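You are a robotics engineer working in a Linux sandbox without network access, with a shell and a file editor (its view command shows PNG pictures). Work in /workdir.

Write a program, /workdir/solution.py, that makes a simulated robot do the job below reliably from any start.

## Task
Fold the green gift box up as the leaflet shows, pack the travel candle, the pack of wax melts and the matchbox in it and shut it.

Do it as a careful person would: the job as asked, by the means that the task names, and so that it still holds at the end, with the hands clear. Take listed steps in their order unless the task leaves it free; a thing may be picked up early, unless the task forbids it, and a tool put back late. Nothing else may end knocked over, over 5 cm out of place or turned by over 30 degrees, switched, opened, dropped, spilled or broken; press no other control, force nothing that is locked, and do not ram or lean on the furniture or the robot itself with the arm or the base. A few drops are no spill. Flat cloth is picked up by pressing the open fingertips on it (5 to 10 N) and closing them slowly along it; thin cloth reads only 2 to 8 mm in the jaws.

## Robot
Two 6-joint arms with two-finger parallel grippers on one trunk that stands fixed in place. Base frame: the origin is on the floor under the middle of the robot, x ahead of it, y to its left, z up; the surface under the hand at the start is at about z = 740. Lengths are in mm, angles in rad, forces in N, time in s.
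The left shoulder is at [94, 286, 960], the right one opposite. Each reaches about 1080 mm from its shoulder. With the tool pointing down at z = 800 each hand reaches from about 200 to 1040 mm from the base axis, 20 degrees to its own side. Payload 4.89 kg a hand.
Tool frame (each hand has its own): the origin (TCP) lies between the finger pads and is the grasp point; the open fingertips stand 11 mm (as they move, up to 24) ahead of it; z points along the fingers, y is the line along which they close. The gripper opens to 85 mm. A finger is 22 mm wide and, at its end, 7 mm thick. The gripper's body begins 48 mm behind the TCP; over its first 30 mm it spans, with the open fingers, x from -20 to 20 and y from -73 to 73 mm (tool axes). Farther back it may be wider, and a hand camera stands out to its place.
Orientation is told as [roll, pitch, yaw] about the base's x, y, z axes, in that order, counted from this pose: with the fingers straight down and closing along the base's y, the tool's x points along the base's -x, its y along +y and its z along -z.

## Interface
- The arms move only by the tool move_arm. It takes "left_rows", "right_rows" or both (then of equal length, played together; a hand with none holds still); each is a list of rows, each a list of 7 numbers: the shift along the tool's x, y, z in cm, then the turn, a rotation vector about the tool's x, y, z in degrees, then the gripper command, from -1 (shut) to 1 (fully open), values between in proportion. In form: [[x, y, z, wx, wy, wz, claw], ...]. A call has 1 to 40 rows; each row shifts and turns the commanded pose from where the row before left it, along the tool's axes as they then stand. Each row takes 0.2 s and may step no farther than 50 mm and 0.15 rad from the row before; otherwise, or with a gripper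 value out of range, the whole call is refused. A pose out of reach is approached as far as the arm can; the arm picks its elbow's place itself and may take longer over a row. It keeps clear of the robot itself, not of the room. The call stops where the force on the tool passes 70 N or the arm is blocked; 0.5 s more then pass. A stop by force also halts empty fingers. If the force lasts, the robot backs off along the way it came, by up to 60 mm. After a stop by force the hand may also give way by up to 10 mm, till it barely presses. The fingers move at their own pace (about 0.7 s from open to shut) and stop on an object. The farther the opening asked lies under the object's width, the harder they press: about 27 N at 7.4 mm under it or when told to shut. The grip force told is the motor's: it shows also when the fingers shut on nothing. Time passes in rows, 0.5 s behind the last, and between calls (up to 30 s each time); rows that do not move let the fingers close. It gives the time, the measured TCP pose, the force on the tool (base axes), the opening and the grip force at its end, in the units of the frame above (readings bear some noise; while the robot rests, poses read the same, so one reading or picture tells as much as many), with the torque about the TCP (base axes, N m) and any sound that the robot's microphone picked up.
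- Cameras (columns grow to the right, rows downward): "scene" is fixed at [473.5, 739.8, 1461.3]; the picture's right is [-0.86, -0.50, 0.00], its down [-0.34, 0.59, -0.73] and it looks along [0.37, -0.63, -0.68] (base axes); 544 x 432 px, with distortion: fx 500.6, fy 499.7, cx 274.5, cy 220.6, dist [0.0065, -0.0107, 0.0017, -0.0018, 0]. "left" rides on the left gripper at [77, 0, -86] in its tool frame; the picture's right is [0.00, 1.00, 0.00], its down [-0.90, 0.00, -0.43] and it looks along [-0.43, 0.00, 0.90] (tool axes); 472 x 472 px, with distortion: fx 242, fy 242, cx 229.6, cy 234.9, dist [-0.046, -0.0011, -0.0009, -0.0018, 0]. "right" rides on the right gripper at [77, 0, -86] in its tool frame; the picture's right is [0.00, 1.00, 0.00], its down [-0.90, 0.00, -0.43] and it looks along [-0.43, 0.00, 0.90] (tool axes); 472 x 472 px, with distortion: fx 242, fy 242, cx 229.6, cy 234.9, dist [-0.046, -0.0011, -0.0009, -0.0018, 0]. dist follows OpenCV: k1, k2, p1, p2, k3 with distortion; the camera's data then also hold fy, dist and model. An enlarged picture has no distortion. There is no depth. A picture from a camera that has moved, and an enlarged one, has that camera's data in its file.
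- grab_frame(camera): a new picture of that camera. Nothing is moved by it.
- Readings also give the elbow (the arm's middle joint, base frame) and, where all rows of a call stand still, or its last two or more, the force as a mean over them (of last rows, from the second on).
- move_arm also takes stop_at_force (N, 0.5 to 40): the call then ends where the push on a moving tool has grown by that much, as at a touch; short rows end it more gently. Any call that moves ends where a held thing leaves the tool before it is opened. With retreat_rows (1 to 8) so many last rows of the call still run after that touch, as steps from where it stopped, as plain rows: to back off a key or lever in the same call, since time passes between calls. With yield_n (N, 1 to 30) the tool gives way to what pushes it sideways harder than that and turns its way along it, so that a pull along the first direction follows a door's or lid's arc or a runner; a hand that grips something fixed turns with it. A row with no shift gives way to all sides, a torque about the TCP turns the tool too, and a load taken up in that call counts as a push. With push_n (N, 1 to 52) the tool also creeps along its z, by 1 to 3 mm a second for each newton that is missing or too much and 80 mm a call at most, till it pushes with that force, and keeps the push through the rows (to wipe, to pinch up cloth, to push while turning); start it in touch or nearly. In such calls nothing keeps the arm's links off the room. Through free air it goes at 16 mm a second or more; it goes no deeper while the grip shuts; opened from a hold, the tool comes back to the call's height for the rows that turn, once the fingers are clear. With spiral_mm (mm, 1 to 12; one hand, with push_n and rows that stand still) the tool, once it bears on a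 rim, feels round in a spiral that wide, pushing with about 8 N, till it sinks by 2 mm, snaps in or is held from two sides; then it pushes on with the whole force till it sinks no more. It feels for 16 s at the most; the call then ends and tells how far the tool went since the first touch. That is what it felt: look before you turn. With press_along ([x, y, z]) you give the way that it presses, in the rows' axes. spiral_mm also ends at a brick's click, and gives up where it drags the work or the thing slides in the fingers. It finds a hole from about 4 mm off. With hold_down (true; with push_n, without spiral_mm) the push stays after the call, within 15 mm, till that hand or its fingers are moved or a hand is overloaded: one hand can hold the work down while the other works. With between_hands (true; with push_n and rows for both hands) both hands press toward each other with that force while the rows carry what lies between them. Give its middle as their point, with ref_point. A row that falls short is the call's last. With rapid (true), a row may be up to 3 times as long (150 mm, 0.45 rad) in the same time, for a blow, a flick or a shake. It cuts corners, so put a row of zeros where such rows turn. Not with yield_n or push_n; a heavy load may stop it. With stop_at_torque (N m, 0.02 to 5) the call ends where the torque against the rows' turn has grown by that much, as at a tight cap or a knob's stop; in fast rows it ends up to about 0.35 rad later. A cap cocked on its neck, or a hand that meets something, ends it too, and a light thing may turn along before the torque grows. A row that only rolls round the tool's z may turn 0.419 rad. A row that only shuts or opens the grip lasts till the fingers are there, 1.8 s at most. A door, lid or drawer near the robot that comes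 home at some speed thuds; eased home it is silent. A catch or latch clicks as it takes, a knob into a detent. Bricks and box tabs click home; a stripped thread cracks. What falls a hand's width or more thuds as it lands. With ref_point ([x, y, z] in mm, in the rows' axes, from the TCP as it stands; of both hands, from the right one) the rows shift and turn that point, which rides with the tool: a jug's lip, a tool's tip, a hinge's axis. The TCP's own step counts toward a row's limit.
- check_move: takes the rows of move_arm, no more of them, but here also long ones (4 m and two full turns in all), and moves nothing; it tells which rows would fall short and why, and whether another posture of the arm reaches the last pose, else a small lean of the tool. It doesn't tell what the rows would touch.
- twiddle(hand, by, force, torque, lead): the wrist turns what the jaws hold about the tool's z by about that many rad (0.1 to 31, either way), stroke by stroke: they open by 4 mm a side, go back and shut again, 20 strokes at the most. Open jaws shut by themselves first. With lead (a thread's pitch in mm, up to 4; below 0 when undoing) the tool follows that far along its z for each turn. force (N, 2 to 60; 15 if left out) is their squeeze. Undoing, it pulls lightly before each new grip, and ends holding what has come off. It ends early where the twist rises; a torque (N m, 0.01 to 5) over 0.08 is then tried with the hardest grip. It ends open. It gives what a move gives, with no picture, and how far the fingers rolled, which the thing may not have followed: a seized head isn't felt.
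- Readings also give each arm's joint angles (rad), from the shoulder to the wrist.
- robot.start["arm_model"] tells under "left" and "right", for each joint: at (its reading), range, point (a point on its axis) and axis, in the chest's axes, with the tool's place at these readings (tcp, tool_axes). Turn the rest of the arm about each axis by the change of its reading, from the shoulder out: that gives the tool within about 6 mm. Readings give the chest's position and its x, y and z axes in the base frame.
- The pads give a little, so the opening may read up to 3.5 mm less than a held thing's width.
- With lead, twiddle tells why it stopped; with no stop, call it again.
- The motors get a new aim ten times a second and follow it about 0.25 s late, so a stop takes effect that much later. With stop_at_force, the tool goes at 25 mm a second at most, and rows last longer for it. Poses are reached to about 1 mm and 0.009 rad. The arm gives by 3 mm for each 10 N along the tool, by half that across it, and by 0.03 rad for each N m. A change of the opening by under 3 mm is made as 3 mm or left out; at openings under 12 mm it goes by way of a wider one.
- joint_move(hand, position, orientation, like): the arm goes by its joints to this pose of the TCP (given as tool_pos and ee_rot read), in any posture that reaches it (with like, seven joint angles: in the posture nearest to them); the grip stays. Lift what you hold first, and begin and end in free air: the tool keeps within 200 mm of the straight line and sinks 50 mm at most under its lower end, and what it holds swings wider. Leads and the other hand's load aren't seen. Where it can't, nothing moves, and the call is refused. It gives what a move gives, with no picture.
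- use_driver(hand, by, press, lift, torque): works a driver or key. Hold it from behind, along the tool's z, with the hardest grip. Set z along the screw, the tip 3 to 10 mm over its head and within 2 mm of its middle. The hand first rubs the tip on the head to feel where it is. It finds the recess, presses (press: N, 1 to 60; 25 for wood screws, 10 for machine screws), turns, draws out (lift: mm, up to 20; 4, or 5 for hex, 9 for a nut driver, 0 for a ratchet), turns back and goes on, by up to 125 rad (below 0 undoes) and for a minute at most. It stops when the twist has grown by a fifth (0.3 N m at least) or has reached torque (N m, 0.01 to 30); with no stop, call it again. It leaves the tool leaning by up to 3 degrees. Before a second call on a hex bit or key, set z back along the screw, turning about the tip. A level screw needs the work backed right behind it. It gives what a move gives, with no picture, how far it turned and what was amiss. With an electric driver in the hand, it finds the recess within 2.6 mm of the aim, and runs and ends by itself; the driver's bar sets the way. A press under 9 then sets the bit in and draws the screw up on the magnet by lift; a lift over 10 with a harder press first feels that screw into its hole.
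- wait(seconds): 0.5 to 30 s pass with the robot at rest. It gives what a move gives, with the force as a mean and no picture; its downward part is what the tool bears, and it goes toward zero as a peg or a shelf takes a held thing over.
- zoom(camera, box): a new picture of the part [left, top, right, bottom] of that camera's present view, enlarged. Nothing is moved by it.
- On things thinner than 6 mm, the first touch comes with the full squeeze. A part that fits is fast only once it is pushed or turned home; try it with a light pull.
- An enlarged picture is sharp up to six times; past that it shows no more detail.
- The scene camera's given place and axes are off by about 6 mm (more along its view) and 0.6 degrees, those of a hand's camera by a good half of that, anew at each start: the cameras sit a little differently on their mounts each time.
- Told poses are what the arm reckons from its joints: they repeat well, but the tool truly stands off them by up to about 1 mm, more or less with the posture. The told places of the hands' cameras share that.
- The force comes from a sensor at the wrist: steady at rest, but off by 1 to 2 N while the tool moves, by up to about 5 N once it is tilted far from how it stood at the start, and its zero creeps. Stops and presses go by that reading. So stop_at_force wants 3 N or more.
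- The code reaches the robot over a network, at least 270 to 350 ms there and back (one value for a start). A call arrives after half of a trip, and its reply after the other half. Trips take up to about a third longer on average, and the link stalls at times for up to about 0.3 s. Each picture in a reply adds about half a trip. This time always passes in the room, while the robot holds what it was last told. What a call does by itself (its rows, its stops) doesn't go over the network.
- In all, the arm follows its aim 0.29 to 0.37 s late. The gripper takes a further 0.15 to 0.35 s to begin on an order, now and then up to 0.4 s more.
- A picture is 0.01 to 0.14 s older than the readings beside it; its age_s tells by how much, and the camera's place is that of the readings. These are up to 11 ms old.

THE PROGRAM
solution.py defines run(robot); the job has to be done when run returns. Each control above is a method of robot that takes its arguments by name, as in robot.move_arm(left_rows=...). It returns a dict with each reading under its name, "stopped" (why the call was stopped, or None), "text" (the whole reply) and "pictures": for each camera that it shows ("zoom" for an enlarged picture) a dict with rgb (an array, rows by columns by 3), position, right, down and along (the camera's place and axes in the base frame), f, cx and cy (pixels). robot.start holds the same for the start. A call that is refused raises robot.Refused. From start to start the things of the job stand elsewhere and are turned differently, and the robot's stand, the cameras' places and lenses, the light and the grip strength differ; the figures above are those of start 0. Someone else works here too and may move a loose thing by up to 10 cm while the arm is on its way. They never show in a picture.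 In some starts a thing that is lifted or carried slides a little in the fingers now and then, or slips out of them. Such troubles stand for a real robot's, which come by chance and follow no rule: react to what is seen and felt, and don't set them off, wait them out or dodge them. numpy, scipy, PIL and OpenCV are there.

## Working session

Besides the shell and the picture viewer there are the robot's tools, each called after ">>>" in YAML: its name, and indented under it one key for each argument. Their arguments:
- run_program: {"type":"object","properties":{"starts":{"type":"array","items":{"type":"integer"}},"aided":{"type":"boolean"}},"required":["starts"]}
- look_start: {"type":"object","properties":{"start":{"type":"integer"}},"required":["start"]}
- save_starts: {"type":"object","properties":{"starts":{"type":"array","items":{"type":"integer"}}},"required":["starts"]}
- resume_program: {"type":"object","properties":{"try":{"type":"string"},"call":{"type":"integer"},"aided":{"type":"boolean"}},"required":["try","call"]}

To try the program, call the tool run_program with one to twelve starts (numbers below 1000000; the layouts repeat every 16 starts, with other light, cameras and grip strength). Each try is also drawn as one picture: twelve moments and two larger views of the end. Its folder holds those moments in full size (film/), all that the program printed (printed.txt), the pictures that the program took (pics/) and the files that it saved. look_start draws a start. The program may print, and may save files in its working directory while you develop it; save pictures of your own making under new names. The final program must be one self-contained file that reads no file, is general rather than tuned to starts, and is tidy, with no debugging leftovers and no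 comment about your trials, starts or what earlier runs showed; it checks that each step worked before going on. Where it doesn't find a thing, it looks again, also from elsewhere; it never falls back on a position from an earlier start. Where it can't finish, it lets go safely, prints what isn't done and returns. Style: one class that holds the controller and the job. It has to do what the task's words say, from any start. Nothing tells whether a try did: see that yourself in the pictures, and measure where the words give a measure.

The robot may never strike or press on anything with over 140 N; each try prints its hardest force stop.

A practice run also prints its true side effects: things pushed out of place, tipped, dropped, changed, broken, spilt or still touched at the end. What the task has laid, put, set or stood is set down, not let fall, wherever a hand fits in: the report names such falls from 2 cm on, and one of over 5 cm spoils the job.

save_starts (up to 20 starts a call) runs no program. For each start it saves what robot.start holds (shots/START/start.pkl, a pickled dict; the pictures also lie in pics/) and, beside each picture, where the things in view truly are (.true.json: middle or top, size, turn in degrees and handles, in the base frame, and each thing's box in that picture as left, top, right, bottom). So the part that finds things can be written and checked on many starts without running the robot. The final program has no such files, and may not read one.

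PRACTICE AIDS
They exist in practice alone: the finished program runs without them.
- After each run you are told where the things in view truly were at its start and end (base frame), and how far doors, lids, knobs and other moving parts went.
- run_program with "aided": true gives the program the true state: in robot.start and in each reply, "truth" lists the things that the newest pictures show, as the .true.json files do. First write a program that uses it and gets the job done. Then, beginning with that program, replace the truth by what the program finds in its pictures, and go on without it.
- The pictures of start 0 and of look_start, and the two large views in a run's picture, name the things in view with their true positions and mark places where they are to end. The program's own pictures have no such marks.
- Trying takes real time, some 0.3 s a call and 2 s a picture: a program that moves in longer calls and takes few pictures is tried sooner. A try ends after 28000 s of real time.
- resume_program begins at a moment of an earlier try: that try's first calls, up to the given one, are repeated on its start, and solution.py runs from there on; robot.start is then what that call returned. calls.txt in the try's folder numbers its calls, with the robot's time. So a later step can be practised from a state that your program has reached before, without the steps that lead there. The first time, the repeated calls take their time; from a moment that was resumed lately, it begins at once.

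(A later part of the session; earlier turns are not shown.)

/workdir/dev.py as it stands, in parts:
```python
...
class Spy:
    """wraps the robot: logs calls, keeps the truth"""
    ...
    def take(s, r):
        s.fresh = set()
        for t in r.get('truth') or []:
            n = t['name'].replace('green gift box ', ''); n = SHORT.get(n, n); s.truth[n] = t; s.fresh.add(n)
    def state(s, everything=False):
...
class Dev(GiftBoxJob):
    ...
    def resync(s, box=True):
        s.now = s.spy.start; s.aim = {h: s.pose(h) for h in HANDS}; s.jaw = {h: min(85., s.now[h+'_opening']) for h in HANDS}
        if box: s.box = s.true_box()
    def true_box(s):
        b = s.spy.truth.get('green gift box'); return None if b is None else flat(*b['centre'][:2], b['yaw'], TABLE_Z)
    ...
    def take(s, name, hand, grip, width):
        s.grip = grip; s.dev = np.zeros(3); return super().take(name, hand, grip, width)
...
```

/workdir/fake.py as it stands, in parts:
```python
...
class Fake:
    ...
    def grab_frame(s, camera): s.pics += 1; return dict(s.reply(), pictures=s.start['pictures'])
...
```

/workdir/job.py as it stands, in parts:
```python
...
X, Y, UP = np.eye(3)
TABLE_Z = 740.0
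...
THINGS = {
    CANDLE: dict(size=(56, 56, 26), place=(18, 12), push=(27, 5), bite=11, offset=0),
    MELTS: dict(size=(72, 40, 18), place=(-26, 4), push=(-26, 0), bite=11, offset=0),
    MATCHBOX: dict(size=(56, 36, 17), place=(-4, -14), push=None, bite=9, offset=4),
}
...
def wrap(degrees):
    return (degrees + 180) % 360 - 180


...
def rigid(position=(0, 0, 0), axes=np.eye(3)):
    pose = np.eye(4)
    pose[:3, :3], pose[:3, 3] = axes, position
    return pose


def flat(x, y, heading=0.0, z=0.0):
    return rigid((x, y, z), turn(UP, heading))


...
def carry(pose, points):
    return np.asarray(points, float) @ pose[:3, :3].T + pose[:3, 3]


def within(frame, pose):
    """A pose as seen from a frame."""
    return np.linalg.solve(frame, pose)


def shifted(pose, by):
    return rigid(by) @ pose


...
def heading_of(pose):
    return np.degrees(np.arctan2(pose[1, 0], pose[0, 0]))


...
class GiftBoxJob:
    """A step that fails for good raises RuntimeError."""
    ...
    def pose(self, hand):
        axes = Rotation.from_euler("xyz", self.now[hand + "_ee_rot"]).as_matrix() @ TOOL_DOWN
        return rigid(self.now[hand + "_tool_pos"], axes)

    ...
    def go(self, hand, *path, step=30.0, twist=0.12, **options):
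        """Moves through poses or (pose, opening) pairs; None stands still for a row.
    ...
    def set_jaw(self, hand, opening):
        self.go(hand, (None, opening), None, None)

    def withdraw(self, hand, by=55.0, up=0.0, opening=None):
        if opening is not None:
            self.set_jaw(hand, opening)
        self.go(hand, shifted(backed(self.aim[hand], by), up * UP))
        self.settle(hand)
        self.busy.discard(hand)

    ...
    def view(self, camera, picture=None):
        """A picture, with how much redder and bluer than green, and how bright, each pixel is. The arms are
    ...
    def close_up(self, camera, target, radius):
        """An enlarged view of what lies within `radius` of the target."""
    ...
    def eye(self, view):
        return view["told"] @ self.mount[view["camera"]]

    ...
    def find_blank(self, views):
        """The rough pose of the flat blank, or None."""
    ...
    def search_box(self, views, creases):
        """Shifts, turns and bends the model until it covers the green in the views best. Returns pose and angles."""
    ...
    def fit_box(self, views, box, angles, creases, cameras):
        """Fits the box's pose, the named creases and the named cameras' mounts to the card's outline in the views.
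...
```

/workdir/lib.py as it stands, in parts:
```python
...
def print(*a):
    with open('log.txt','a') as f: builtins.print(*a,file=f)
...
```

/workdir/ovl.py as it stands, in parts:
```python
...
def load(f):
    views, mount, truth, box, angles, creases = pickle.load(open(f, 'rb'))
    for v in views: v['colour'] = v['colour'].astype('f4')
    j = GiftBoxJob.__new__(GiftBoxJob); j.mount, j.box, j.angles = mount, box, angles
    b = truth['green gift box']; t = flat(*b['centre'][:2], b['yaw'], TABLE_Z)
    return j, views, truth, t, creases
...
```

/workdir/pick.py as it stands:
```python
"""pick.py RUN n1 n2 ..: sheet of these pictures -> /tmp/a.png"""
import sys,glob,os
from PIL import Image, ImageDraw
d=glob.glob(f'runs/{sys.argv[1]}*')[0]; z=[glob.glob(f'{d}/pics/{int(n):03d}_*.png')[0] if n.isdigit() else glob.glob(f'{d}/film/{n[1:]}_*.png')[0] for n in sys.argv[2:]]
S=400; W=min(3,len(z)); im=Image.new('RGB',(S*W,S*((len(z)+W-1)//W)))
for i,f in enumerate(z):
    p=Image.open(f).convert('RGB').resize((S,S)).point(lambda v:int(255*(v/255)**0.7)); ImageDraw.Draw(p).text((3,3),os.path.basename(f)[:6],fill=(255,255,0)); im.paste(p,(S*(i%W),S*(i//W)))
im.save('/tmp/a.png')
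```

>>> resume_program:
  try: "054_start405"
  call: 142
  aided: true

```text
start 405: the program ran to its end; ended at 449 s after 18 calls; force stops 0; side effects: gift box left back ear is still touched; gift box right inner is still touched; picture: runs/058_start405/film.png
truly, at the start (base frame, mm): green gift box middle [749.0, 281.0, 741.0], turned -94.0 degrees; travel candle middle [907.0, 508.0, 753.0], turned 93.0 degrees; green gift box inside top [753.0, 280.0, 742.0], turned -94.0 degrees; pack of wax melts middle [716.0, -69.0, 749.0], turned -159.0 degrees; matchbox middle [705.0, -183.0, 748.0], turned 72.0 degrees; green gift box left front ear middle [675.0, 398.0, 741.0], turned to -0.0 degrees (shut 90.0, open 0.0); green gift box left outer wall middle [757.0, 401.0, 741.0], turned to -0.0 degrees (shut 90.0, open 0.0); green gift box left wall top middle [759.0, 434.0, 741.0], turned to 0.0 degrees (shut 90.0, open 0.0); green gift box left inner wall middle [761.0, 465.0, 741.0], turned to 0.0 degrees (shut 90.0, open 0.0); green gift box front wall middle [666.0, 286.0, 741.0], turned to 0.0 degrees (shut 90.0, open 0.0); green gift box left back ear middle [838.0, 387.0, 741.0], turned to 0.0 degrees (shut 90.0, open 0.0); green gift box back wall middle [832.0, 275.0, 741.0], turned to -0.0 degrees (shut 90.0, open 0.0); green gift box right inner wall middle [736.0, 96.0, 741.0], turned to 0.0 degrees (shut 90.0, open 0.0); green gift box right front ear middle [660.0, 175.0, 741.0], turned to -0.0 degrees (shut 90.0, open 0.0); green gift box left lid wing middle [923.0, 374.0, 741.0], turned to 0.0 degrees (shut 90.0, open 0.0); green gift box right wall top middle [739.0, 128.0, 741.0], turned to 0.0 degrees (shut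 90.0, open 0.0)
truly, at the end (base frame, mm): green gift box middle [692.0, 278.0, 744.0], turned -110.0 degrees; travel candle middle [907.0, 569.0, 753.0], turned 93.0 degrees; green gift box inside top [696.0, 277.0, 745.0], turned -110.0 degrees; pack of wax melts middle [716.0, -69.0, 749.0], turned -159.0 degrees; matchbox middle [705.0, -183.0, 748.0], turned 72.0 degrees; green gift box right outer wall middle [663.0, 192.0, 774.0], turned to 89.7 degrees (shut 90.0, open 0.0); green gift box right inner wall middle [667.0, 201.0, 778.0], turned to 115.3 degrees (shut 90.0, open 0.0); green gift box left back ear middle [756.0, 350.0, 774.0], turned to 90.0 degrees (shut 90.0, open 0.0); green gift box right front ear middle [633.0, 205.0, 776.0], turned to 89.6 degrees (shut 90.0, open 0.0); green gift box right wall top middle [666.0, 193.0, 805.0], turned to 53.7 degrees (shut 90.0, open 0.0); green gift box right back ear middle [697.0, 183.0, 774.0], turned to 89.5 degrees (shut 90.0, open 0.0); green gift box left front ear middle [692.0, 371.0, 776.0], turned to 93.6 degrees (shut 90.0, open 0.0); green gift box left outer wall middle [732.0, 392.0, 744.0], turned to 0.5 degrees (shut 90.0, open 0.0); green gift box left wall top middle [743.0, 423.0, 745.0], turned to 0.3 degrees (shut 90.0, open 0.0); green gift box left lid wing middle [788.0, 356.0, 853.0], turned to 0.6 degrees (shut 90.0, open 0.0); green gift box back wall middle [748.0, 258.0, 770.0], turned to 81.1 degrees (shut 90.0, open 0.0)
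truly, parts that move: green gift box left front ear turns from 90 (shut) to 0 (open) degrees: -0 at the start, -4.2 to 156.7 on the way, 93.6 at the end; green gift box left outer wall turns from 90 (shut) to 0 (open) degrees: -0 at the start, -0 to 0.7 on the way, 0.5 at the end; green gift box left wall top turns from 90 (shut) to 0 (open) degrees: 0 at the start, 0 to 0.4 on the way, 0.3 at the end; green gift box left inner wall turns from 90 (shut) to 0 (open) degrees: 0 at the start, 0 to 0.3 on the way, 0.2 at the end; green gift box front wall turns from 90 (shut) to 0 (open) degrees: 0 at the start, -17.3 to 141.4 on the way, 84.2 at the end; green gift box left back ear turns from 90 (shut) to 0 (open) degrees: 0 at the start, 0 to 154.6 on the way, 90 at the end; green gift box back wall turns from 90 (shut) to 0 (open) degrees: -0 at the start, -1.2 to 135.4 on the way, 81.1 at the end; green gift box right inner wall turns from 90 (shut) to 0 (open) degrees: 0 at the start, 0 to 121.4 on the way, 115.3 at the end
est [-0.1  0.2  1.1] 1.6328233194251631 opening 34.3 34.33431310855343 F [-0.4, -0.9, 0.8] [0.2, 0.6, 0.4] 2.0
est by left [ 0.7  1.4 -0.1] 1.293728462076404
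F=84 Lbe=91 Lfe=94 Rbe=94 Rfe=93 Ri=91 Ro=91 Rt=53 box@690,279,741,-111,0 matchbox@705,-183,748,72,0 melts@716,-69,749,-159,0 candle@907,569,753,93,0
29 29.2 [-0.1, 0.1, 2.0] F=84 Lbe=90 Lfe=94 Rbe=89 Rfe=91 Ri=107 Ro=89 Rt=48 []
24 23.6 [-0.6, -1.7, 2.8] F=84 Lbe=90 Lfe=94 Rbe=89 Rfe=90 Ri=112 Ro=90 Rt=48 []
20 20.4 [0.9, 0.4, 2.8] F=84 Lbe=90 Lfe=94 Rbe=89 Rfe=90 Ri=115 Ro=90 Rt=50 []
16 16.3 [0.5, 0.7, 1.3] F=84 Lbe=90 Lfe=94 Rbe=89 Rfe=90 Ri=117 Ro=90 Rt=52 []
12 12.4 [0.7, -0.2, 0.5] B=80 Lbe=90 Lfe=94 Rbe=90 Rfe=90 Ri=119 Ro=90 Rt=54 []
6 6.8 [1.2, 0.6, -0.5] B=80 Lbe=90 Lfe=94 Rbe=90 Rfe=90 Ri=121 Ro=90 Rt=58 []
0 6.5 [1.2, 0.4, 0.2] B=81 Lbe=90 Lfe=94 Rbe=90 Rfe=90 Ri=120 Ro=90 Rt=60 []
26 26.4 [1.1, -0.2, -0.2] B=81 Lbe=90 Lfe=94 Rbe=90 Rfe=90 Ri=115 Ro=90 Rt=54 []
```

```bash
cd /workdir; cat > solution.py <<'E'
import sys; sys.path.insert(0,'/workdir')
from dev import *
def run(robot):
    spy = Spy(robot); print(spy.state(True))
    for c in ('scene', 'left', 'right'):
        spy.take(robot.grab_frame(camera=c)); print(c, spy.state(True))
E
cat ovl.py; cat runs/054_start405/pics/167_zoom.json
```

```text
"""dev: python3 ovl.py run call  -> /tmp/a.png, refit and overlay"""
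import sys, pickle, glob
from job import *
from dev import MINE
np.set_printoptions(precision=1, suppress=True, linewidth=200)
def load(f):
    views, mount, truth, box, angles, creases = pickle.load(open(f, 'rb'))
    for v in views: v['colour'] = v['colour'].astype('f4')
    j = GiftBoxJob.__new__(GiftBoxJob); j.mount, j.box, j.angles = mount, box, angles
    b = truth['green gift box']; t = flat(*b['centre'][:2], b['yaw'], TABLE_Z)
    return j, views, truth, t, creases
def draw(j, v, box, angles):
    im = v['rgb'].copy(); k = 640/max(im.shape); im = cv2.resize(im, None, fx=k, fy=k)
    for n in PANELS:
        c = j.project(v, carry(box@folded(n, angles), outline_of(n)))*k
        cv2.polylines(im, [np.int32(c*8)], True, (255, 0, 0), 1, cv2.LINE_AA, 3)
    idx, px, nr, _ = j.outline_matches(v, box, angles, 4)
    for p in px*k: cv2.circle(im, tuple(np.int32(p)), 1, (255, 255, 0), -1)
    out = np.zeros((640, 640, 3), 'u1'); out[:im.shape[0], :im.shape[1]] = im; return out
if __name__ == '__main__':
    ims = []
    for call in sys.argv[2:]:
        j, views, truth, t, creases = load(f'runs/{sys.argv[1]}/v_{call}_box.pkl')
        b, a, q = j.fit_box(views, *j.search_box(views, creases), creases, [])
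        print(call, q, within(t, b)[:2, 3], heading_of(within(t, b)), {c: round(a[c]) for c in creases}, {k: round(v) for k, v in a.items()}, {k: round(v['now']) for k, v in truth.items() if 'now' in v})
        ims.append(np.hstack([draw(j, v, b, a) for v in views]))
    cv2.imwrite('/tmp/a.png', np.vstack(ims)[..., ::-1])
{"position": [790.5, 520.9, 1139.1], "right": [0.8979, -0.397, 0.19], "down": [-0.3374, -0.3437, 0.8764], "along": [-0.2826, -0.851, -0.4426], "f": 334.5, "cx": 231.8, "cy": 353.9, "age_s": 0.05}
```

>>> resume_program:
  try: "054_start405"
  call: 136
  aided: true

```text
start 405: the program ran to its end; ended at 407 s after 3 calls; force stops 0; side effects: none; picture: runs/059_start405/film.png
truly, at the start (base frame, mm): green gift box middle [749.0, 281.0, 741.0], turned -94.0 degrees; travel candle middle [907.0, 508.0, 753.0], turned 93.0 degrees; green gift box inside top [753.0, 280.0, 742.0], turned -94.0 degrees; pack of wax melts middle [716.0, -69.0, 749.0], turned -159.0 degrees; matchbox middle [705.0, -183.0, 748.0], turned 72.0 degrees; green gift box left front ear middle [675.0, 398.0, 741.0], turned to -0.0 degrees (shut 90.0, open 0.0); green gift box left outer wall middle [757.0, 401.0, 741.0], turned to -0.0 degrees (shut 90.0, open 0.0); green gift box left wall top middle [759.0, 434.0, 741.0], turned to 0.0 degrees (shut 90.0, open 0.0); green gift box left inner wall middle [761.0, 465.0, 741.0], turned to 0.0 degrees (shut 90.0, open 0.0); green gift box front wall middle [666.0, 286.0, 741.0], turned to 0.0 degrees (shut 90.0, open 0.0); green gift box left back ear middle [838.0, 387.0, 741.0], turned to 0.0 degrees (shut 90.0, open 0.0); green gift box back wall middle [832.0, 275.0, 741.0], turned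 to -0.0 degrees (shut 90.0, open 0.0); green gift box right inner wall middle [736.0, 96.0, 741.0], turned to 0.0 degrees (shut 90.0, open 0.0); green gift box right front ear middle [660.0, 175.0, 741.0], turned to -0.0 degrees (shut 90.0, open 0.0); green gift box left lid wing middle [923.0, 374.0, 741.0], turned to 0.0 degrees (shut 90.0, open 0.0); green gift box right wall top middle [739.0, 128.0, 741.0], turned to 0.0 degrees (shut 90.0, open 0.0)
truly, at the end (base frame, mm): green gift box middle [691.0, 279.0, 741.0], turned -110.0 degrees; travel candle middle [907.0, 569.0, 753.0], turned 93.0 degrees; green gift box inside top [695.0, 278.0, 742.0], turned -110.0 degrees; pack of wax melts middle [716.0, -69.0, 749.0], turned -159.0 degrees; matchbox middle [705.0, -183.0, 748.0], turned 72.0 degrees; green gift box right inner wall middle [639.0, 135.0, 811.0], turned to 1.0 degrees (shut 90.0, open 0.0); green gift box right wall top middle [646.0, 154.0, 787.0], turned to 1.0 degrees (shut 90.0, open 0.0); green gift box right outer wall middle [654.0, 174.0, 763.0], turned to 47.6 degrees (shut 90.0, open 0.0); green gift box right front ear middle [631.0, 208.0, 771.0], turned to 92.0 degrees (shut 90.0, open 0.0); green gift box right back ear middle [712.0, 177.0, 778.0], turned to 89.0 degrees (shut 90.0, open 0.0); green gift box right lid wing middle [765.0, 141.0, 835.0], turned to -0.0 degrees (shut 90.0, open 0.0); green gift box front wall middle [638.0, 298.0, 771.0], turned to 84.7 degrees (shut 90.0, open 0.0); green gift box back wall middle [760.0, 254.0, 764.0], turned to 50.0 degrees (shut 90.0, open 0.0); green gift box lid middle [800.0, 240.0, 834.0], turned to 13.3 degrees (shut 90.0, open 0.0); green gift box tuck flap middle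 [833.0, 228.0, 905.0], turned to 1.1 degrees (shut 90.0, open 0.0); green gift box left front ear middle [690.0, 372.0, 771.0], turned to 93.6 degrees (shut 90.0, open 0.0)
truly, parts that move: green gift box left front ear turns from 90 (shut) to 0 (open) degrees: -0 at the start, -4.2 to 156.7 on the way, 93.6 at the end; green gift box left outer wall turns from 90 (shut) to 0 (open) degrees: -0 at the start, -0 to 0.7 on the way, 0.5 at the end; green gift box left wall top turns from 90 (shut) to 0 (open) degrees: 0 at the start, 0 to 0.4 on the way, 0.3 at the end; green gift box left inner wall turns from 90 (shut) to 0 (open) degrees: 0 at the start, 0 to 0.3 on the way, 0.2 at the end; green gift box front wall turns from 90 (shut) to 0 (open) degrees: 0 at the start, -17.3 to 141.4 on the way, 84.7 at the end; green gift box left back ear turns from 90 (shut) to 0 (open) degrees: 0 at the start, 0 to 154.6 on the way, 91.3 at the end; green gift box back wall turns from 90 (shut) to 0 (open) degrees: -0 at the start, -1.2 to 135.4 on the way, 50 at the end; green gift box right inner wall turns from 90 (shut) to 0 (open) degrees: 0 at the start, 0 to 1.1 on the way, 1 at the end
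B=50 F=85 LID=13 Lfe=94 Rbe=89 Rfe=92 Ro=48 TUCK=1 box@691,279,741,-110,0 matchbox@705,-183,748,72,0 melts@716,-69,749,-159,0 candle@907,569,753,93,0
scene B=50 F=85 LID=13 Lfe=94 Rbe=89 Rfe=92 Ro=48 TUCK=1
left B=50 F=85 LID=13 Lfe=94 Rbe=89 Rfe=92 Ro=48 TUCK=1
right B=50 F=85 LID=13 Lfe=94 Rbe=89 Rfe=92 Ro=48 TUCK=1
```

```bash
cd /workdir
cat > offl.py <<'E'
"""offline views from a run's pics folder"""
import sys, glob, json
from PIL import Image
from job import *
np.set_printoptions(precision=1, suppress=True, linewidth=200)
def bare():
    j = GiftBoxJob.__new__(GiftBoxJob); j.mount = {c: np.eye(4) for c in ('scene', 'left', 'right')}; j.angles = {}; j.arm = lambda h: np.zeros((1, 0, 4)); return j
def pic(j, run, n, camera):
    f = glob.glob(f'/workdir/runs/{run}/pics/{n:03d}_*.png')[0]; d = json.load(open(f[:-3]+'json')); d['rgb'] = np.array(Image.open(f).convert('RGB'))
    return j.view(camera, d)
E
cat > /tmp/q.py <<'E'
import sys; sys.path.insert(0,'/workdir')
from offl import *
j=bare(); R='054_start405'
v=[pic(j,R,n,c) for n,c in zip((48,50,53,57,59,63,64),['left']*3+['right']*3+['scene'])]
j.box=j.find_blank(v); b,a,q=j.fit_box(v,j.box,{},('front',),['left','right','scene']); print(b[:2,3],heading_of(b),q)
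E4={'right front ear':92,'right back ear':92,'left front ear':92,'left back ear':92}
for ns,cs,ang in (((104,106,107),('left','left','scene'),{}),((126,127),('left','scene'),{'left front ear':92,'left back ear':92}),((147,148),('right','scene'),E4),((156,157),('right','scene'),{**E4,'right outer':28}),((167,168),('left','scene'),{**E4,'right outer':48,'front':85})):
    v=[pic(j,R,n,c) for n,c in zip(ns,cs)]
    for cr in (('back',),('back','lid')):
        j.box=flat(691,279,-110,TABLE_Z); j.angles={'front':90,'back':66,'lid':-.5,**ang}
        b,a,q=j.fit_box(v,*j.search_box(v,cr),cr,[]); print(ns,b[:2,3],round(heading_of(b),1),{c:round(a[c],1) for c in cr},round(q,2))
E
python3 /tmp/q.py; grep -h "raise_walls\|LID=" runs/057_start*/log.txt runs/053_start30[0-3]/log.txt | grep "raise_walls" | cut -c1-150 | head -50
```

```text
[614.7 278.2] -90.69035999251615 0.9327868852459016
(104, 106, 107) [690.2 280.7] -110.0 {'back': np.float64(66.9)} 0.91
(104, 106, 107) [690.2 280.7] -110.0 {'back': np.float64(67.4), 'lid': np.float64(-1.2)} 0.93
(126, 127) [690.8 280.7] -110.0 {'back': np.float64(58.8)} 0.64
(126, 127) [690.5 280.8] -110.0 {'back': np.float64(49.9), 'lid': np.float64(13.1)} 0.85
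(147, 148) [691.6 281.2] -109.6 {'back': np.float64(59.9)} 0.66
(147, 148) [691.1 282.1] -109.4 {'back': np.float64(48.6), 'lid': np.float64(15.3)} 0.84
(156, 157) [690.5 277.8] -109.5 {'back': np.float64(58.9)} 0.78
(156, 157) [690.5 278.7] -109.5 {'back': np.float64(49.0), 'lid': np.float64(14.9)} 0.92
(167, 168) [691.9 278. ] -109.7 {'back': np.float64(59.6)} 0.81
(167, 168) [691.7 277.7] -109.6 {'back': np.float64(50.7), 'lid': np.float64(13.2)} 1.0
[78] slide_to<raise_walls L box@628,137,741,-98,1
[85] raise_walls<_run_code L B=138 F=-16 box@721,124,777,-98,138
[87] raise_walls<_run_code L B=78 F=11 box@671,131,796,-98,79
[88] withdraw<raise_walls R B=82 F=8 box@669,132,795,-98,82
[90] slide_to<raise_walls L B=87 F=4 box@788,166,794,-90,87
[91] raise_walls<_run_code L B=67 F=90 box@750,166,741,-90,0
[92] raise_walls<_run_code L STOP in row 3 (left hand): the force on the tool changed by 
[99] raise_walls<_run_code L B=48 F=141
[100] wait<raise_walls Lfe=-4 Rfe=-4
[101] raise_walls<_run_code L B=60 F=90 Lfe=-1 Rfe=-1
[64] slide_to<raise_walls R box@598,182,742,-97,1
[71] raise_walls<_run_code R F=[5.5 7.2 6. ] B=138 F=-16 box@691,170,777,-97,138
[73] raise_walls<_run_code R B=78 F=11 box@641,176,796,-97,79
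[74] withdraw<raise_walls L B=81
[75] make_way<raise_walls L F=7 box@638,177,795,-97,83
[76] slide_to<raise_walls R B=88 F=2 box@737,201,795,-105,88
[77] raise_walls<_run_code R B=67 F=90 box@701,211,741,-106,0
[78] raise_walls<_run_code R STOP in row 3 (right hand): the force on the tool changed b 
[85] raise_walls<_run_code R B=49 F=141
[86] wait<raise_walls Lfe=-4 Rfe=-4
[87] raise_walls<_run_code R B=60 F=90 Lfe=-1 Rfe=-1
[66] slide_to<raise_walls R box@588,278,741,-104,1
[73] raise_walls<_run_code R B=139 F=-16 box@679,255,776,-104,139
[75] raise_walls<_run_code R B=78 F=10 box@630,268,797,-105,79
[76] withdraw<raise_walls L B=82 F=8 box@628,268,795,-105,82
[78] slide_to<raise_walls R B=86 F=4 box@727,267,795,-111,86
[79] raise_walls<_run_code R B=68 F=90 box@691,280,741,-111,0
[80] raise_walls<_run_code R STOP in row 2 (right hand): the force on the tool changed b 
[87] raise_walls<_run_code R F=[-8.1  7.2  4.9] !the right wrist leant on something, up to 23 N B=56 F=138 box@693,281,744,-111,4
[88] wait<raise_walls !the right wrist leant on something, up to 23 N 
[89] raise_walls<_run_code R !the right wrist leant on something, up to 20 N B=60 F=90 box@691,281,741,-111,0
[61] slide_to<raise_walls R box@593,189,741,-97,1
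[68] raise_walls<_run_code R B=137 F=-15 box@686,178,777,-97,138
[70] raise_walls<_run_code R B=77 F=12 box@636,184,797,-97,78
[71] withdraw<raise_walls L B=82 F=8 box@633,184,796,-98,82
[73] slide_to<raise_walls R B=86 F=3 box@730,184,795,-100,87
[74] raise_walls<_run_code R B=67 F=90 box@693,191,741,-100,0
[75] raise_walls<_run_code R STOP in row 4 (right hand): the force on the tool changed b 
[83] raise_walls<_run_code R B=46 F=141
[84] wait<raise_walls Lfe=-5 Rfe=-5
[85] raise_walls<_run_code R B=59 F=90 Lfe=-1 Rfe=-1
[56] slide_to<raise_walls L box@594,30,741,-91,1
[63] raise_walls<_run_code L B=138 F=-16 box@688,28,777,-91,138
[65] raise_walls<_run_code L B=78 F=11 box@637,29,796,-91,79
[66] withdraw<raise_walls R B=81 F=8 box@635,28,795,-91,82
[68] slide_to<raise_walls L B=86 F=3 box@734,28,796,-90,87
[69] raise_walls<_run_code L B=67 F=90 box@695,29,741,-90,0
[70] raise_walls<_run_code L STOP in row 3 (left hand): the force on the tool changed by 
[77] raise_walls<_run_code L B=48 F=141
[78] wait<raise_walls Lfe=-4 Rfe=-4
```

```bash
cd /workdir; grep -l "leant" runs/0[45]*/log.txt | tr '\n' ' '; echo; grep -h "leant" runs/04[5-9]*/log.txt runs/05*/log.txt | cut -c1-160 | head -20; cat > solution.py <<'E'
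import sys; sys.path.insert(0,'/workdir')
from dev import *
def run(robot):
    print(robot.start['text'])
    for c in ('scene', 'left', 'right'): robot.grab_frame(camera=c)
E
```

```text
runs/040_start5/log.txt runs/043_start100/log.txt runs/043_start105/log.txt runs/045_start112/log.txt runs/045_start113/log.txt runs/045_start117/log.txt runs/045_start123/log.txt runs/045_start125/log.txt runs/045_start127/log.txt runs/053_start301/log.txt runs/057_start405/log.txt 
[259] take<pack L !the left forearm leant on something, up to 23 N LID=-7 TUCK=-36 box@652,208,741,-92,0 melts@668,257,751,178,0 candle@658,163,755,-33,0
[279] take<pack L !the left forearm leant on something, up to 10 N 
[280] set_jaw<take L o=36.1/20N !the left forearm leant on something, up to 11 N 
[281] take<pack L !the left forearm leant on something, up to 8 N matchbox@855,-105,780,-57,0
[76] raise_walls<_run_code R F=[-16.3  12.1   6.3] !the right wrist leant on something, up to 37 N / hardest press of base, trunk or arm so far: 37 N B=57 F=138
[77] wait<raise_walls !the right wrist leant on something, up to 37 N / hardest press of base, trunk or arm so far: 37 N B=45 F=142 Lfe=-5 Rfe=-5 box@690,260,74
[260] take<pack L !the left forearm leant on something, up to 21 N 
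[261] set_jaw<take L o=36.0/17N !the left forearm leant on something, up to 20 N 
[262] take<pack L !the left forearm leant on something, up to 18 N box@671,247,741,-76,0 matchbox@859,-80,778,-23,0 melts@677,282,751,19,0 candle@704,210,755,10
[117] raise_walls<_run_code R !the right wrist leant on something, up to 7 N B=49 F=141
[234] take<pack L !the left forearm leant on something, up to 19 N B=91 LID=8 TUCK=-36
[235] set_jaw<take L o=39.7/7N !the left forearm leant on something, up to 6 N 
[236] take<pack L !the left forearm leant on something, up to 5 N LID=1 TUCK=-17 melts@879,-31,783,-76,0
[115] raise_walls<_run_code R !the right wrist leant on something, up to 9 N B=46 F=142
[87] raise_walls<_run_code R F=[-8.1  7.2  4.9] !the right wrist leant on something, up to 23 N B=56 F=138 box@693,281,744,-111,4
[88] wait<raise_walls !the right wrist leant on something, up to 23 N 
[89] raise_walls<_run_code R !the right wrist leant on something, up to 20 N B=60 F=90 box@691,281,741,-111,0
```

>>> resume_program:
  try: "054_start405"
  call: 85
  aided: true

```text
start 405: the program ran to its end; ended at 204 s after 3 calls; force stops 0; side effects: gift box front is still touched; picture: runs/060_start405/film.png
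truly, at the start (base frame, mm): green gift box middle [749.0, 281.0, 741.0], turned -94.0 degrees; travel candle middle [907.0, 508.0, 753.0], turned 93.0 degrees; green gift box inside top [753.0, 280.0, 742.0], turned -94.0 degrees; pack of wax melts middle [716.0, -69.0, 749.0], turned -159.0 degrees; matchbox middle [705.0, -183.0, 748.0], turned 72.0 degrees; green gift box left front ear middle [675.0, 398.0, 741.0], turned to -0.0 degrees (shut 90.0, open 0.0); green gift box left outer wall middle [757.0, 401.0, 741.0], turned to -0.0 degrees (shut 90.0, open 0.0); green gift box left wall top middle [759.0, 434.0, 741.0], turned to 0.0 degrees (shut 90.0, open 0.0); green gift box left inner wall middle [761.0, 465.0, 741.0], turned to 0.0 degrees (shut 90.0, open 0.0); green gift box front wall middle [666.0, 286.0, 741.0], turned to 0.0 degrees (shut 90.0, open 0.0); green gift box left back ear middle [838.0, 387.0, 741.0], turned to 0.0 degrees (shut 90.0, open 0.0); green gift box back wall middle [832.0, 275.0, 741.0], turned to -0.0 degrees (shut 90.0, open 0.0); green gift box right inner wall middle [736.0, 96.0, 741.0], turned to 0.0 degrees (shut 90.0, open 0.0); green gift box right front ear middle [660.0, 175.0, 741.0], turned to -0.0 degrees (shut 90.0, open 0.0); green gift box left lid wing middle [923.0, 374.0, 741.0], turned to 0.0 degrees (shut 90.0, open 0.0); green gift box right wall top middle [739.0, 128.0, 741.0], turned to 0.0 degrees (shut 90.0, open 0.0)
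truly, at the end (base frame, mm): green gift box middle [692.0, 283.0, 742.0], turned -111.0 degrees; travel candle middle [907.0, 569.0, 753.0], turned 93.0 degrees; green gift box inside top [696.0, 281.0, 743.0], turned -111.0 degrees; pack of wax melts middle [716.0, -69.0, 749.0], turned -159.0 degrees; matchbox middle [705.0, -183.0, 748.0], turned 72.0 degrees; green gift box front wall middle [664.0, 293.0, 762.0], turned to 140.9 degrees (shut 90.0, open 0.0); green gift box right front ear middle [622.0, 190.0, 762.0], turned to -3.7 degrees (shut 90.0, open 0.0); green gift box right outer wall middle [649.0, 170.0, 742.0], turned to 0.1 degrees (shut 90.0, open 0.0); green gift box back wall middle [767.0, 254.0, 754.0], turned to 27.5 degrees (shut 90.0, open 0.0); green gift box right wall top middle [637.0, 140.0, 742.0], turned to 0.0 degrees (shut 90.0, open 0.0); green gift box right back ear middle [726.0, 150.0, 753.0], turned to 0.1 degrees (shut 90.0, open 0.0); green gift box right inner wall middle [626.0, 110.0, 742.0], turned to -0.0 degrees (shut 90.0, open 0.0); green gift box left front ear middle [702.0, 399.0, 762.0], turned to -3.6 degrees (shut 90.0, open 0.0); green gift box lid middle [815.0, 236.0, 814.0], turned to 36.6 degrees (shut 90.0, open 0.0); green gift box right lid wing middle [775.0, 139.0, 816.0], turned to 8.4 degrees (shut 90.0, open 0.0); green gift box left outer wall middle [735.0, 396.0, 742.0], turned to 0.0 degrees (shut 90.0, open 0.0)
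truly, parts that move: green gift box left front ear turns from 90 (shut) to 0 (open) degrees: -0 at the start, -3.6 to -0 on the way, -3.6 at the end; green gift box left outer wall turns from 90 (shut) to 0 (open) degrees: -0 at the start, -0 to 0.7 on the way, 0 at the end; green gift box left wall top turns from 90 (shut) to 0 (open) degrees: 0 at the start, 0 to 0 on the way, 0 at the end; green gift box left inner wall turns from 90 (shut) to 0 (open) degrees: 0 at the start, 0 to 0 on the way, -0 at the end; green gift box front wall turns from 90 (shut) to 0 (open) degrees: 0 at the start, -17.3 to 141 on the way, 140.9 at the end; green gift box left back ear turns from 90 (shut) to 0 (open) degrees: 0 at the start, 0 to 0 on the way, 0 at the end; green gift box back wall turns from 90 (shut) to 0 (open) degrees: -0 at the start, -1.2 to 135.4 on the way, 27.5 at the end; green gift box right inner wall turns from 90 (shut) to 0 (open) degrees: 0 at the start, 0 to 0 on the way, -0 at the end
clock: 202.8
left_tool_pos: [771.0, 322.3, 1161.2]
left_ee_rot: [-0.026, -0.454, -2.04]
left_ft_force: [-0.3, 0.5, -0.8]
left_moment: [-0.13, -0.01, 0.06]
left_opening: 0.0
left_grasp_force: 17.4
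left_joint angles: [-0.168, 0.754, 0.0, 0.456, 0.906, 1.229, -2.267]
left_elbow: [348.0, 461.9, 1269.9]
right_tool_pos: [657.8, 248.1, 770.4]
right_ee_rot: [0.96, -0.257, 0.86]
right_ft_force: [-3.5, 0.4, 3.1]
right_moment: [0.12, -0.01, -0.28]
right_opening: 2.0
right_grasp_force: 22.0
right_joint angles: [0.463, 1.325, 0.0, 0.579, 1.585, 0.625, -0.696]
right_elbow: [426.1, -230.0, 1064.0]
right joints allow a turn about the tool's z of: [3.665, -2.269]
the right wrist leant on something, up to 40 N
chest position: [-0.5, -0.0, 960.0]
chest axes: [[1.0, 0.0, 0.0002], [0.0, 1.0, 0.0], [-0.0002, 0.0, 1.0]]
hardest press of base, trunk or arm so far: 39 N
```

```bash
cd /workdir; ls runs/060_start405/pics; python3 - <<'E'
from PIL import Image
import glob
z=sorted(glob.glob('/workdir/runs/060_start405/pics/*.png')); print(z)
ims=[Image.open(f).convert('RGB').point(lambda v:int(255*(v/255)**0.7)) for f in z[-3:]]
im=Image.new('RGB',(sum(i.width for i in ims),472)); x=0
for i in ims: im.paste(i,(x,0)); x+=i.width
im.save('/tmp/a.png')
E
```

```text
111_scene.json
111_scene.png
112_left.json
112_left.png
113_right.json
113_right.png
['/workdir/runs/060_start405/pics/111_scene.png', '/workdir/runs/060_start405/pics/112_left.png', '/workdir/runs/060_start405/pics/113_right.png']
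```

View /tmp/a.png

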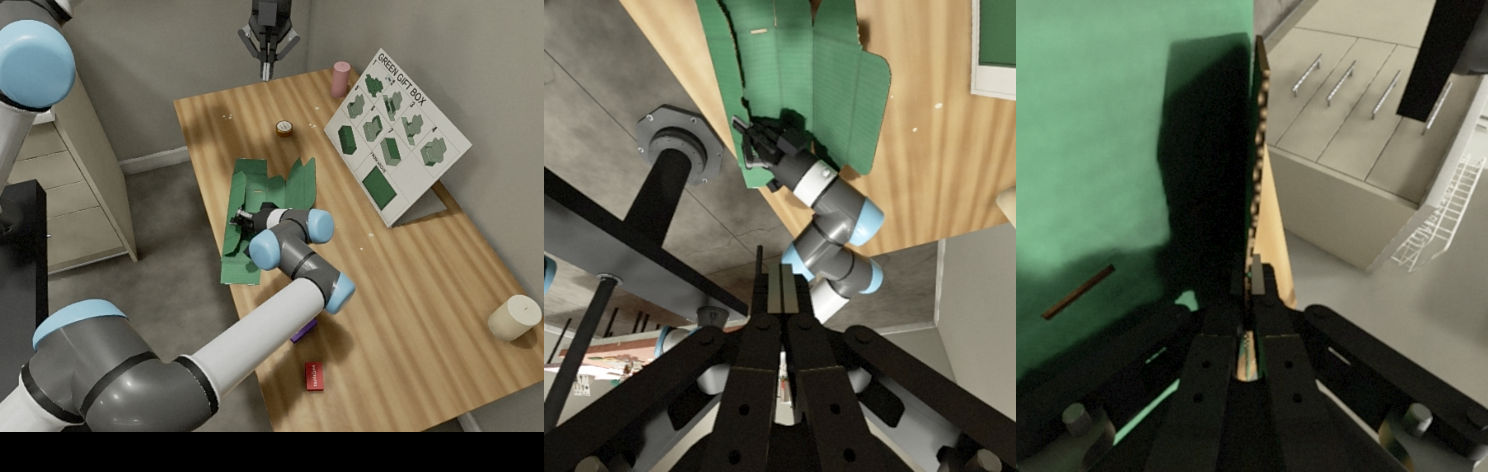

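```bash
cd /workdir
cat runs/054_start404/calls.txt | awk '$1>185{printf "%s:%s%s ", $1,int($2),($4=="move_arm"?"":substr($4,1,1))}'; echo; ls runs/054_start404/pics | grep png | tail -42 | tr '\n' ' '
```

```text
186:556 187:559 188:561 189:561z 190:562z 191:566 192:567 193:569 194:570 195:573 196:575 197:577 198:578 199:582 200:585 201:585z 202:586z 203:588 204:589z 205:591 206:594 207:596 208:598 209:600 210:603 211:609 212:610 213:614 214:617 215:618 216:620 217:621 218:624 219:625 220:627 221:630 222:631z 223:631z 224:635 225:637 226:637z 227:639 228:641 229:644 230:645 231:649 232:651 233:654 234:656 235:657 236:661 237:662 238:666 239:667 240:667z 241:669 242:672 243:673 244:675 245:677 246:678 247:679z 248:682 249:686 250:686z 251:688 252:690 253:693 254:695 255:698 256:700 257:703 258:705 259:706 260:710 261:713 262:713z 263:715 264:717 265:719 266:721 267:726 268:727 269:732 270:734 271:736 272:737 273:740 274:741 275:743 276:747 277:748 278:748z 279:749z 280:751 281:757 282:757z 283:759 284:761 285:763 286:765 287:770 288:772 289:776 290:778 291:780 292:782 293:784 294:785z 295:785z 296:788 297:792 298:794 299:798 300:804 301:815w 302:818 303:820 304:824 305:824z 306:825z 307:832 308:835 309:837 310:839 311:841 312:846 313:853 314:863w 315:866 316:868 317:872 318:873z 319:873z 320:878 321:879 322:882 323:887 324:896w 325:898 326:900 327:902 328:907 329:907z 330:908z 331:910 332:912 333:916 334:918 335:920 336:922 337:926 338:935 339:941 340:943 341:952w 342:956 343:956z 344:957z 345:964 346:965 347:968 348:972 349:980w 350:983 351:985 352:986 353:991 354:992z 355:992z 356:996 357:1005 358:1011 359:1012 360:1021w 361:1024 362:1025z 363:1025z 364:1032 365:1034 366:1036 367:1040 368:1049w 369:1051 370:1053 371:1054 372:1060 373:1060z 374:1060z 375:1064 376:1073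 377:1079 378:1080 379:1089w 380:1093 381:1093z 382:1094z 383:1098 384:1104 385:1105 386:1108 
128_zoom.png 148_zoom.png 149_zoom.png 157_zoom.png 158_zoom.png 168_zoom.png 169_zoom.png 201_zoom.png 202_zoom.png 227_zoom.png 228_zoom.png 240_zoom.png 241_zoom.png 243_zoom.png 263_zoom.png 264_zoom.png 267_zoom.png 282_zoom.png 289_zoom.png 292_zoom.png 305_zoom.png 322_zoom.png 323_zoom.png 326_zoom.png 339_zoom.png 340_zoom.png 351_zoom.png 352_zoom.png 365_zoom.png 366_zoom.png 376_zoom.png 377_zoom.png 391_zoom.png 392_zoom.png 403_zoom.png 404_zoom.png 412_zoom.png 413_zoom.png 423_zoom.png 424_zoom.png 432_zoom.png 433_zoom.png 
```

```bash
cd /workdir; python3 pick.py 054_start404 263 267 282 289 292 305 322 326 339
```

```text
(no output)
```

View /tmp/a.png

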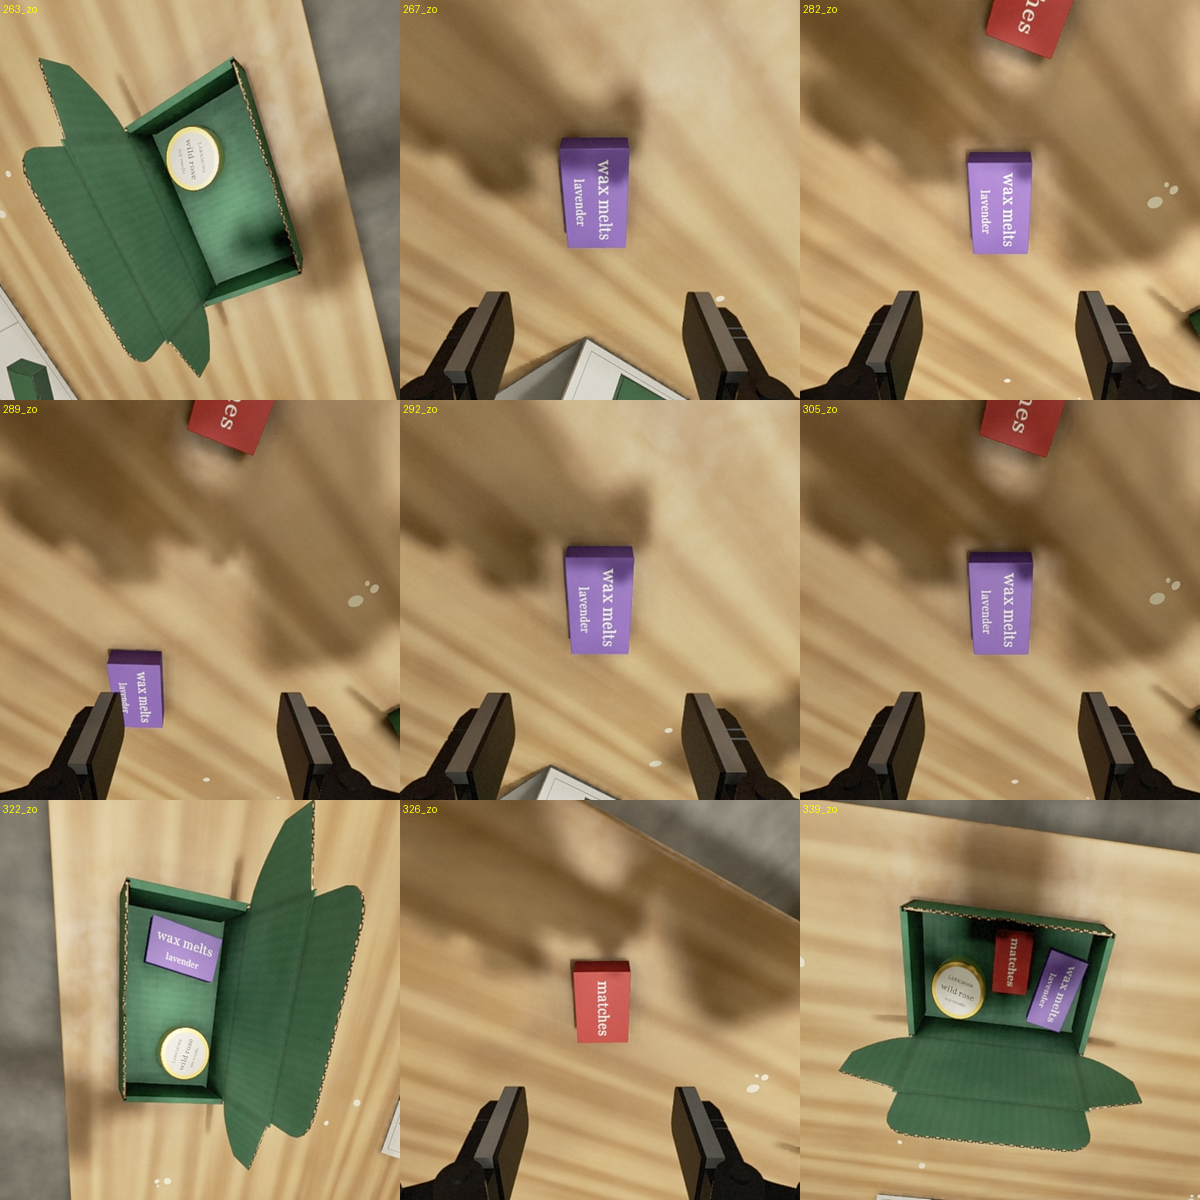

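```bash
cd /workdir; cat > solution.py <<'E'
import sys; sys.path.insert(0,'/workdir')
from dev import *
def run(robot):
    spy = Spy(robot); print(robot.start['left_ft_force'], robot.start['right_ft_force'], robot.start['stopped'])
    for c in ('scene', 'left', 'right'):
        spy.take(robot.grab_frame(camera=c)); print(c, spy.state(True))
E
grep -h "matchbox@\|melts@" runs/057_start404/log.txt | tail -12 | cut -c1-170
```

```text
[233] set_down<put_aside R o=39.6/10N STOP in row 8 (right hand): the force on the tool changed b melts@792,-88,749,45,0
[242] take<take L melts@793,-88,784,45,0
[243] travel<pack L melts@670,239,840,-1,0
[244] pack<pack_things L melts@705,238,812,-1,0
[245] set_down<pack L o=39.6/10N melts@710,239,759,-1,0
[246] set_down<pack L o=39.6/10N STOP in row 8 (left hand): the force on the tool changed by melts@710,239,751,-1,0
[249] pack<pack_things L melts@710,264,751,0,0
[261] take<take L matchbox@690,-162,783,27,0
[262] travel<pack L matchbox@670,218,841,0,0
[263] pack<pack_things L matchbox@691,217,812,0,0
[264] set_down<pack L o=36.0/21N matchbox@690,217,759,0,0
[266] set_jaw<pack L matchbox@690,217,750,-1,0
```

>>> resume_program:
  try: "054_start404"
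  call: 339
  aided: true

```text
start 404: the program ran to its end; ended at 943 s after 3 calls; force stops 0; side effects: gift box lid is still touched; gift box right side is still touched; gift box right roll is still touched; picture: runs/061_start404/film.png
truly, at the start (base frame, mm): green gift box middle [759.0, 210.0, 741.0], turned -83.0 degrees; travel candle middle [677.0, 501.0, 753.0], turned 105.0 degrees; green gift box inside top [763.0, 210.0, 742.0], turned -83.0 degrees; pack of wax melts middle [948.0, -70.0, 749.0], turned 45.0 degrees; matchbox middle [711.0, -110.0, 748.0], turned 26.0 degrees; green gift box right front ear middle [691.0, 89.0, 741.0], turned to -0.0 degrees (shut 90.0, open 0.0); green gift box left front ear middle [664.0, 311.0, 741.0], turned to -0.0 degrees (shut 90.0, open 0.0); green gift box right inner wall middle [781.0, 26.0, 741.0], turned to 0.0 degrees (shut 90.0, open 0.0); green gift box front wall middle [676.0, 200.0, 741.0], turned to 0.0 degrees (shut 90.0, open 0.0); green gift box right wall top middle [778.0, 58.0, 741.0], turned to 0.0 degrees (shut 90.0, open 0.0); green gift box right outer wall middle [774.0, 90.0, 741.0], turned to -0.0 degrees (shut 90.0, open 0.0); green gift box left outer wall middle [744.0, 330.0, 741.0], turned to -0.0 degrees (shut 90.0, open 0.0); green gift box left wall top middle [740.0, 362.0, 741.0], turned to 0.0 degrees (shut 90.0, open 0.0); green gift box left inner wall middle [736.0, 393.0, 741.0], turned to 0.0 degrees (shut 90.0, open 0.0)
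truly, at the end (base frame, mm): green gift box middle [702.0, 210.0, 741.0], turned -90.0 degrees; green gift box right wall top middle [703.0, 122.0, 801.0], turned to 89.1 degrees (shut 90.0, open 0.0); green gift box right lid wing middle [698.0, 128.0, 790.0], turned to 91.9 degrees (shut 90.0, open 0.0); green gift box right outer wall middle [703.0, 119.0, 771.0], turned to 90.4 degrees (shut 90.0, open 0.0); green gift box lid middle [704.0, 210.0, 812.0], turned to 77.3 degrees (shut 90.0, open 0.0); green gift box tuck flap middle [652.0, 209.0, 795.0], turned to 99.8 degrees (shut 90.0, open 0.0); green gift box left wall top middle [702.0, 298.0, 801.0], turned to 88.8 degrees (shut 90.0, open 0.0); green gift box left lid wing middle [697.0, 291.0, 790.0], turned to 92.6 degrees (shut 90.0, open 0.0); green gift box front wall middle [649.0, 209.0, 771.0], turned to 89.4 degrees (shut 90.0, open 0.0); green gift box left outer wall middle [702.0, 301.0, 771.0], turned to 89.6 degrees (shut 90.0, open 0.0); green gift box back wall middle [755.0, 210.0, 771.0], turned to 91.0 degrees (shut 90.0, open 0.0)
truly, parts that move: green gift box right front ear turns from 90 (shut) to 0 (open) degrees: -0 at the start, -4.7 to 155 on the way, 90 at the end; green gift box left front ear turns from 90 (shut) to 0 (open) degrees: -0 at the start, -4.7 to 155.3 on the way, 89.5 at the end; green gift box right inner wall turns from 90 (shut) to 0 (open) degrees: 0 at the start, 0 to 96.4 on the way, 91.2 at the end; green gift box front wall turns from 90 (shut) to 0 (open) degrees: 0 at the start, -15.4 to 141.8 on the way, 89.4 at the end; green gift box right wall top turns from 90 (shut) to 0 (open) degrees: 0 at the start, 0 to 102.3 on the way, 89.1 at the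 end; green gift box right outer wall turns from 90 (shut) to 0 (open) degrees: -0 at the start, -0.5 to 90.6 on the way, 90.4 at the end; green gift box left outer wall turns from 90 (shut) to 0 (open) degrees: -0 at the start, -1.3 to 90.7 on the way, 89.6 at the end; green gift box left wall top turns from 90 (shut) to 0 (open) degrees: 0 at the start, 0 to 100.2 on the way, 88.8 at the end
[-0.3, 0.8, 3.6] [-3.9, 0.7, 17.9] stopped in row 28 (left hand): the force on the tool changed by as much as was asked; the commanded pose now lies on the row's line, as far along as the tool got
scene F=89 LID=77 Lt=89 Lw=93 Rbe=90 Rfe=90 Ri=91 Ro=90 Rt=89 Rw=92 TUCK=100 box@702,210,741,-90,0 matchbox@688,217,750,1,0 melts@711,266,751,-11,0 candle@718,165,755,76,0
left F=89 LID=77 Lfe=90 Lt=89 Lw=93 Rbe=90 Rfe=90 Ri=91 Ro=90 Rt=89 Rw=92 TUCK=100
right B=91 F=89 LID=77 Lo=90 Lt=89 Lw=93 Ro=90 Rt=89 Rw=92 TUCK=100
```

```bash
cd /workdir; cat > solution.py <<'E'
import sys; sys.path.insert(0,'/workdir')
from dev import *
def run(robot):
    j = Dev.__new__(Dev); spy = Spy(robot)
    d, _, _ = pickle.load(open('/workdir/runs/057_start404/mark_7.pkl', 'rb')); j.__dict__.update(d); j.robot = j.spy = spy; j.cheat = False
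    spy.take(robot.grab_frame(camera='scene')); spy.take(robot.grab_frame(camera='left')); j.resync(); h = 'left'; j.jaw[h] = 32.5
    def show(tag):
        b = j.true_box(); T = spy.truth
        print(tag, 'tip', within(b, j.pose(h) @ rigid((0, 0, 22.5)))[:3, 3], j.now[h+'_opening'], j.now[h+'_ft_force'], *(f"{n.split()[-1]} {carry(np.linalg.inv(b), T[n]['centre'])} {wrap(2*(T[n]['yaw']-heading_of(b)-90))/2:.0f}" for n in THINGS))
    show('start'); j.close_up(h, j.pose(h)[:3, 3]-20*UP, 60)
    for k in range(5):
        j.go(h, shifted(j.aim[h], -2*UP), None); show(k)
    j.close_up(h, j.pose(h)[:3, 3]-20*UP, 60)
    j.set_jaw(h, 40); show('open'); j.close_up(h, j.pose(h)[:3, 3]-20*UP, 60)
    j.withdraw(h, 85); show('out')
E
```

```text
(no output)
```

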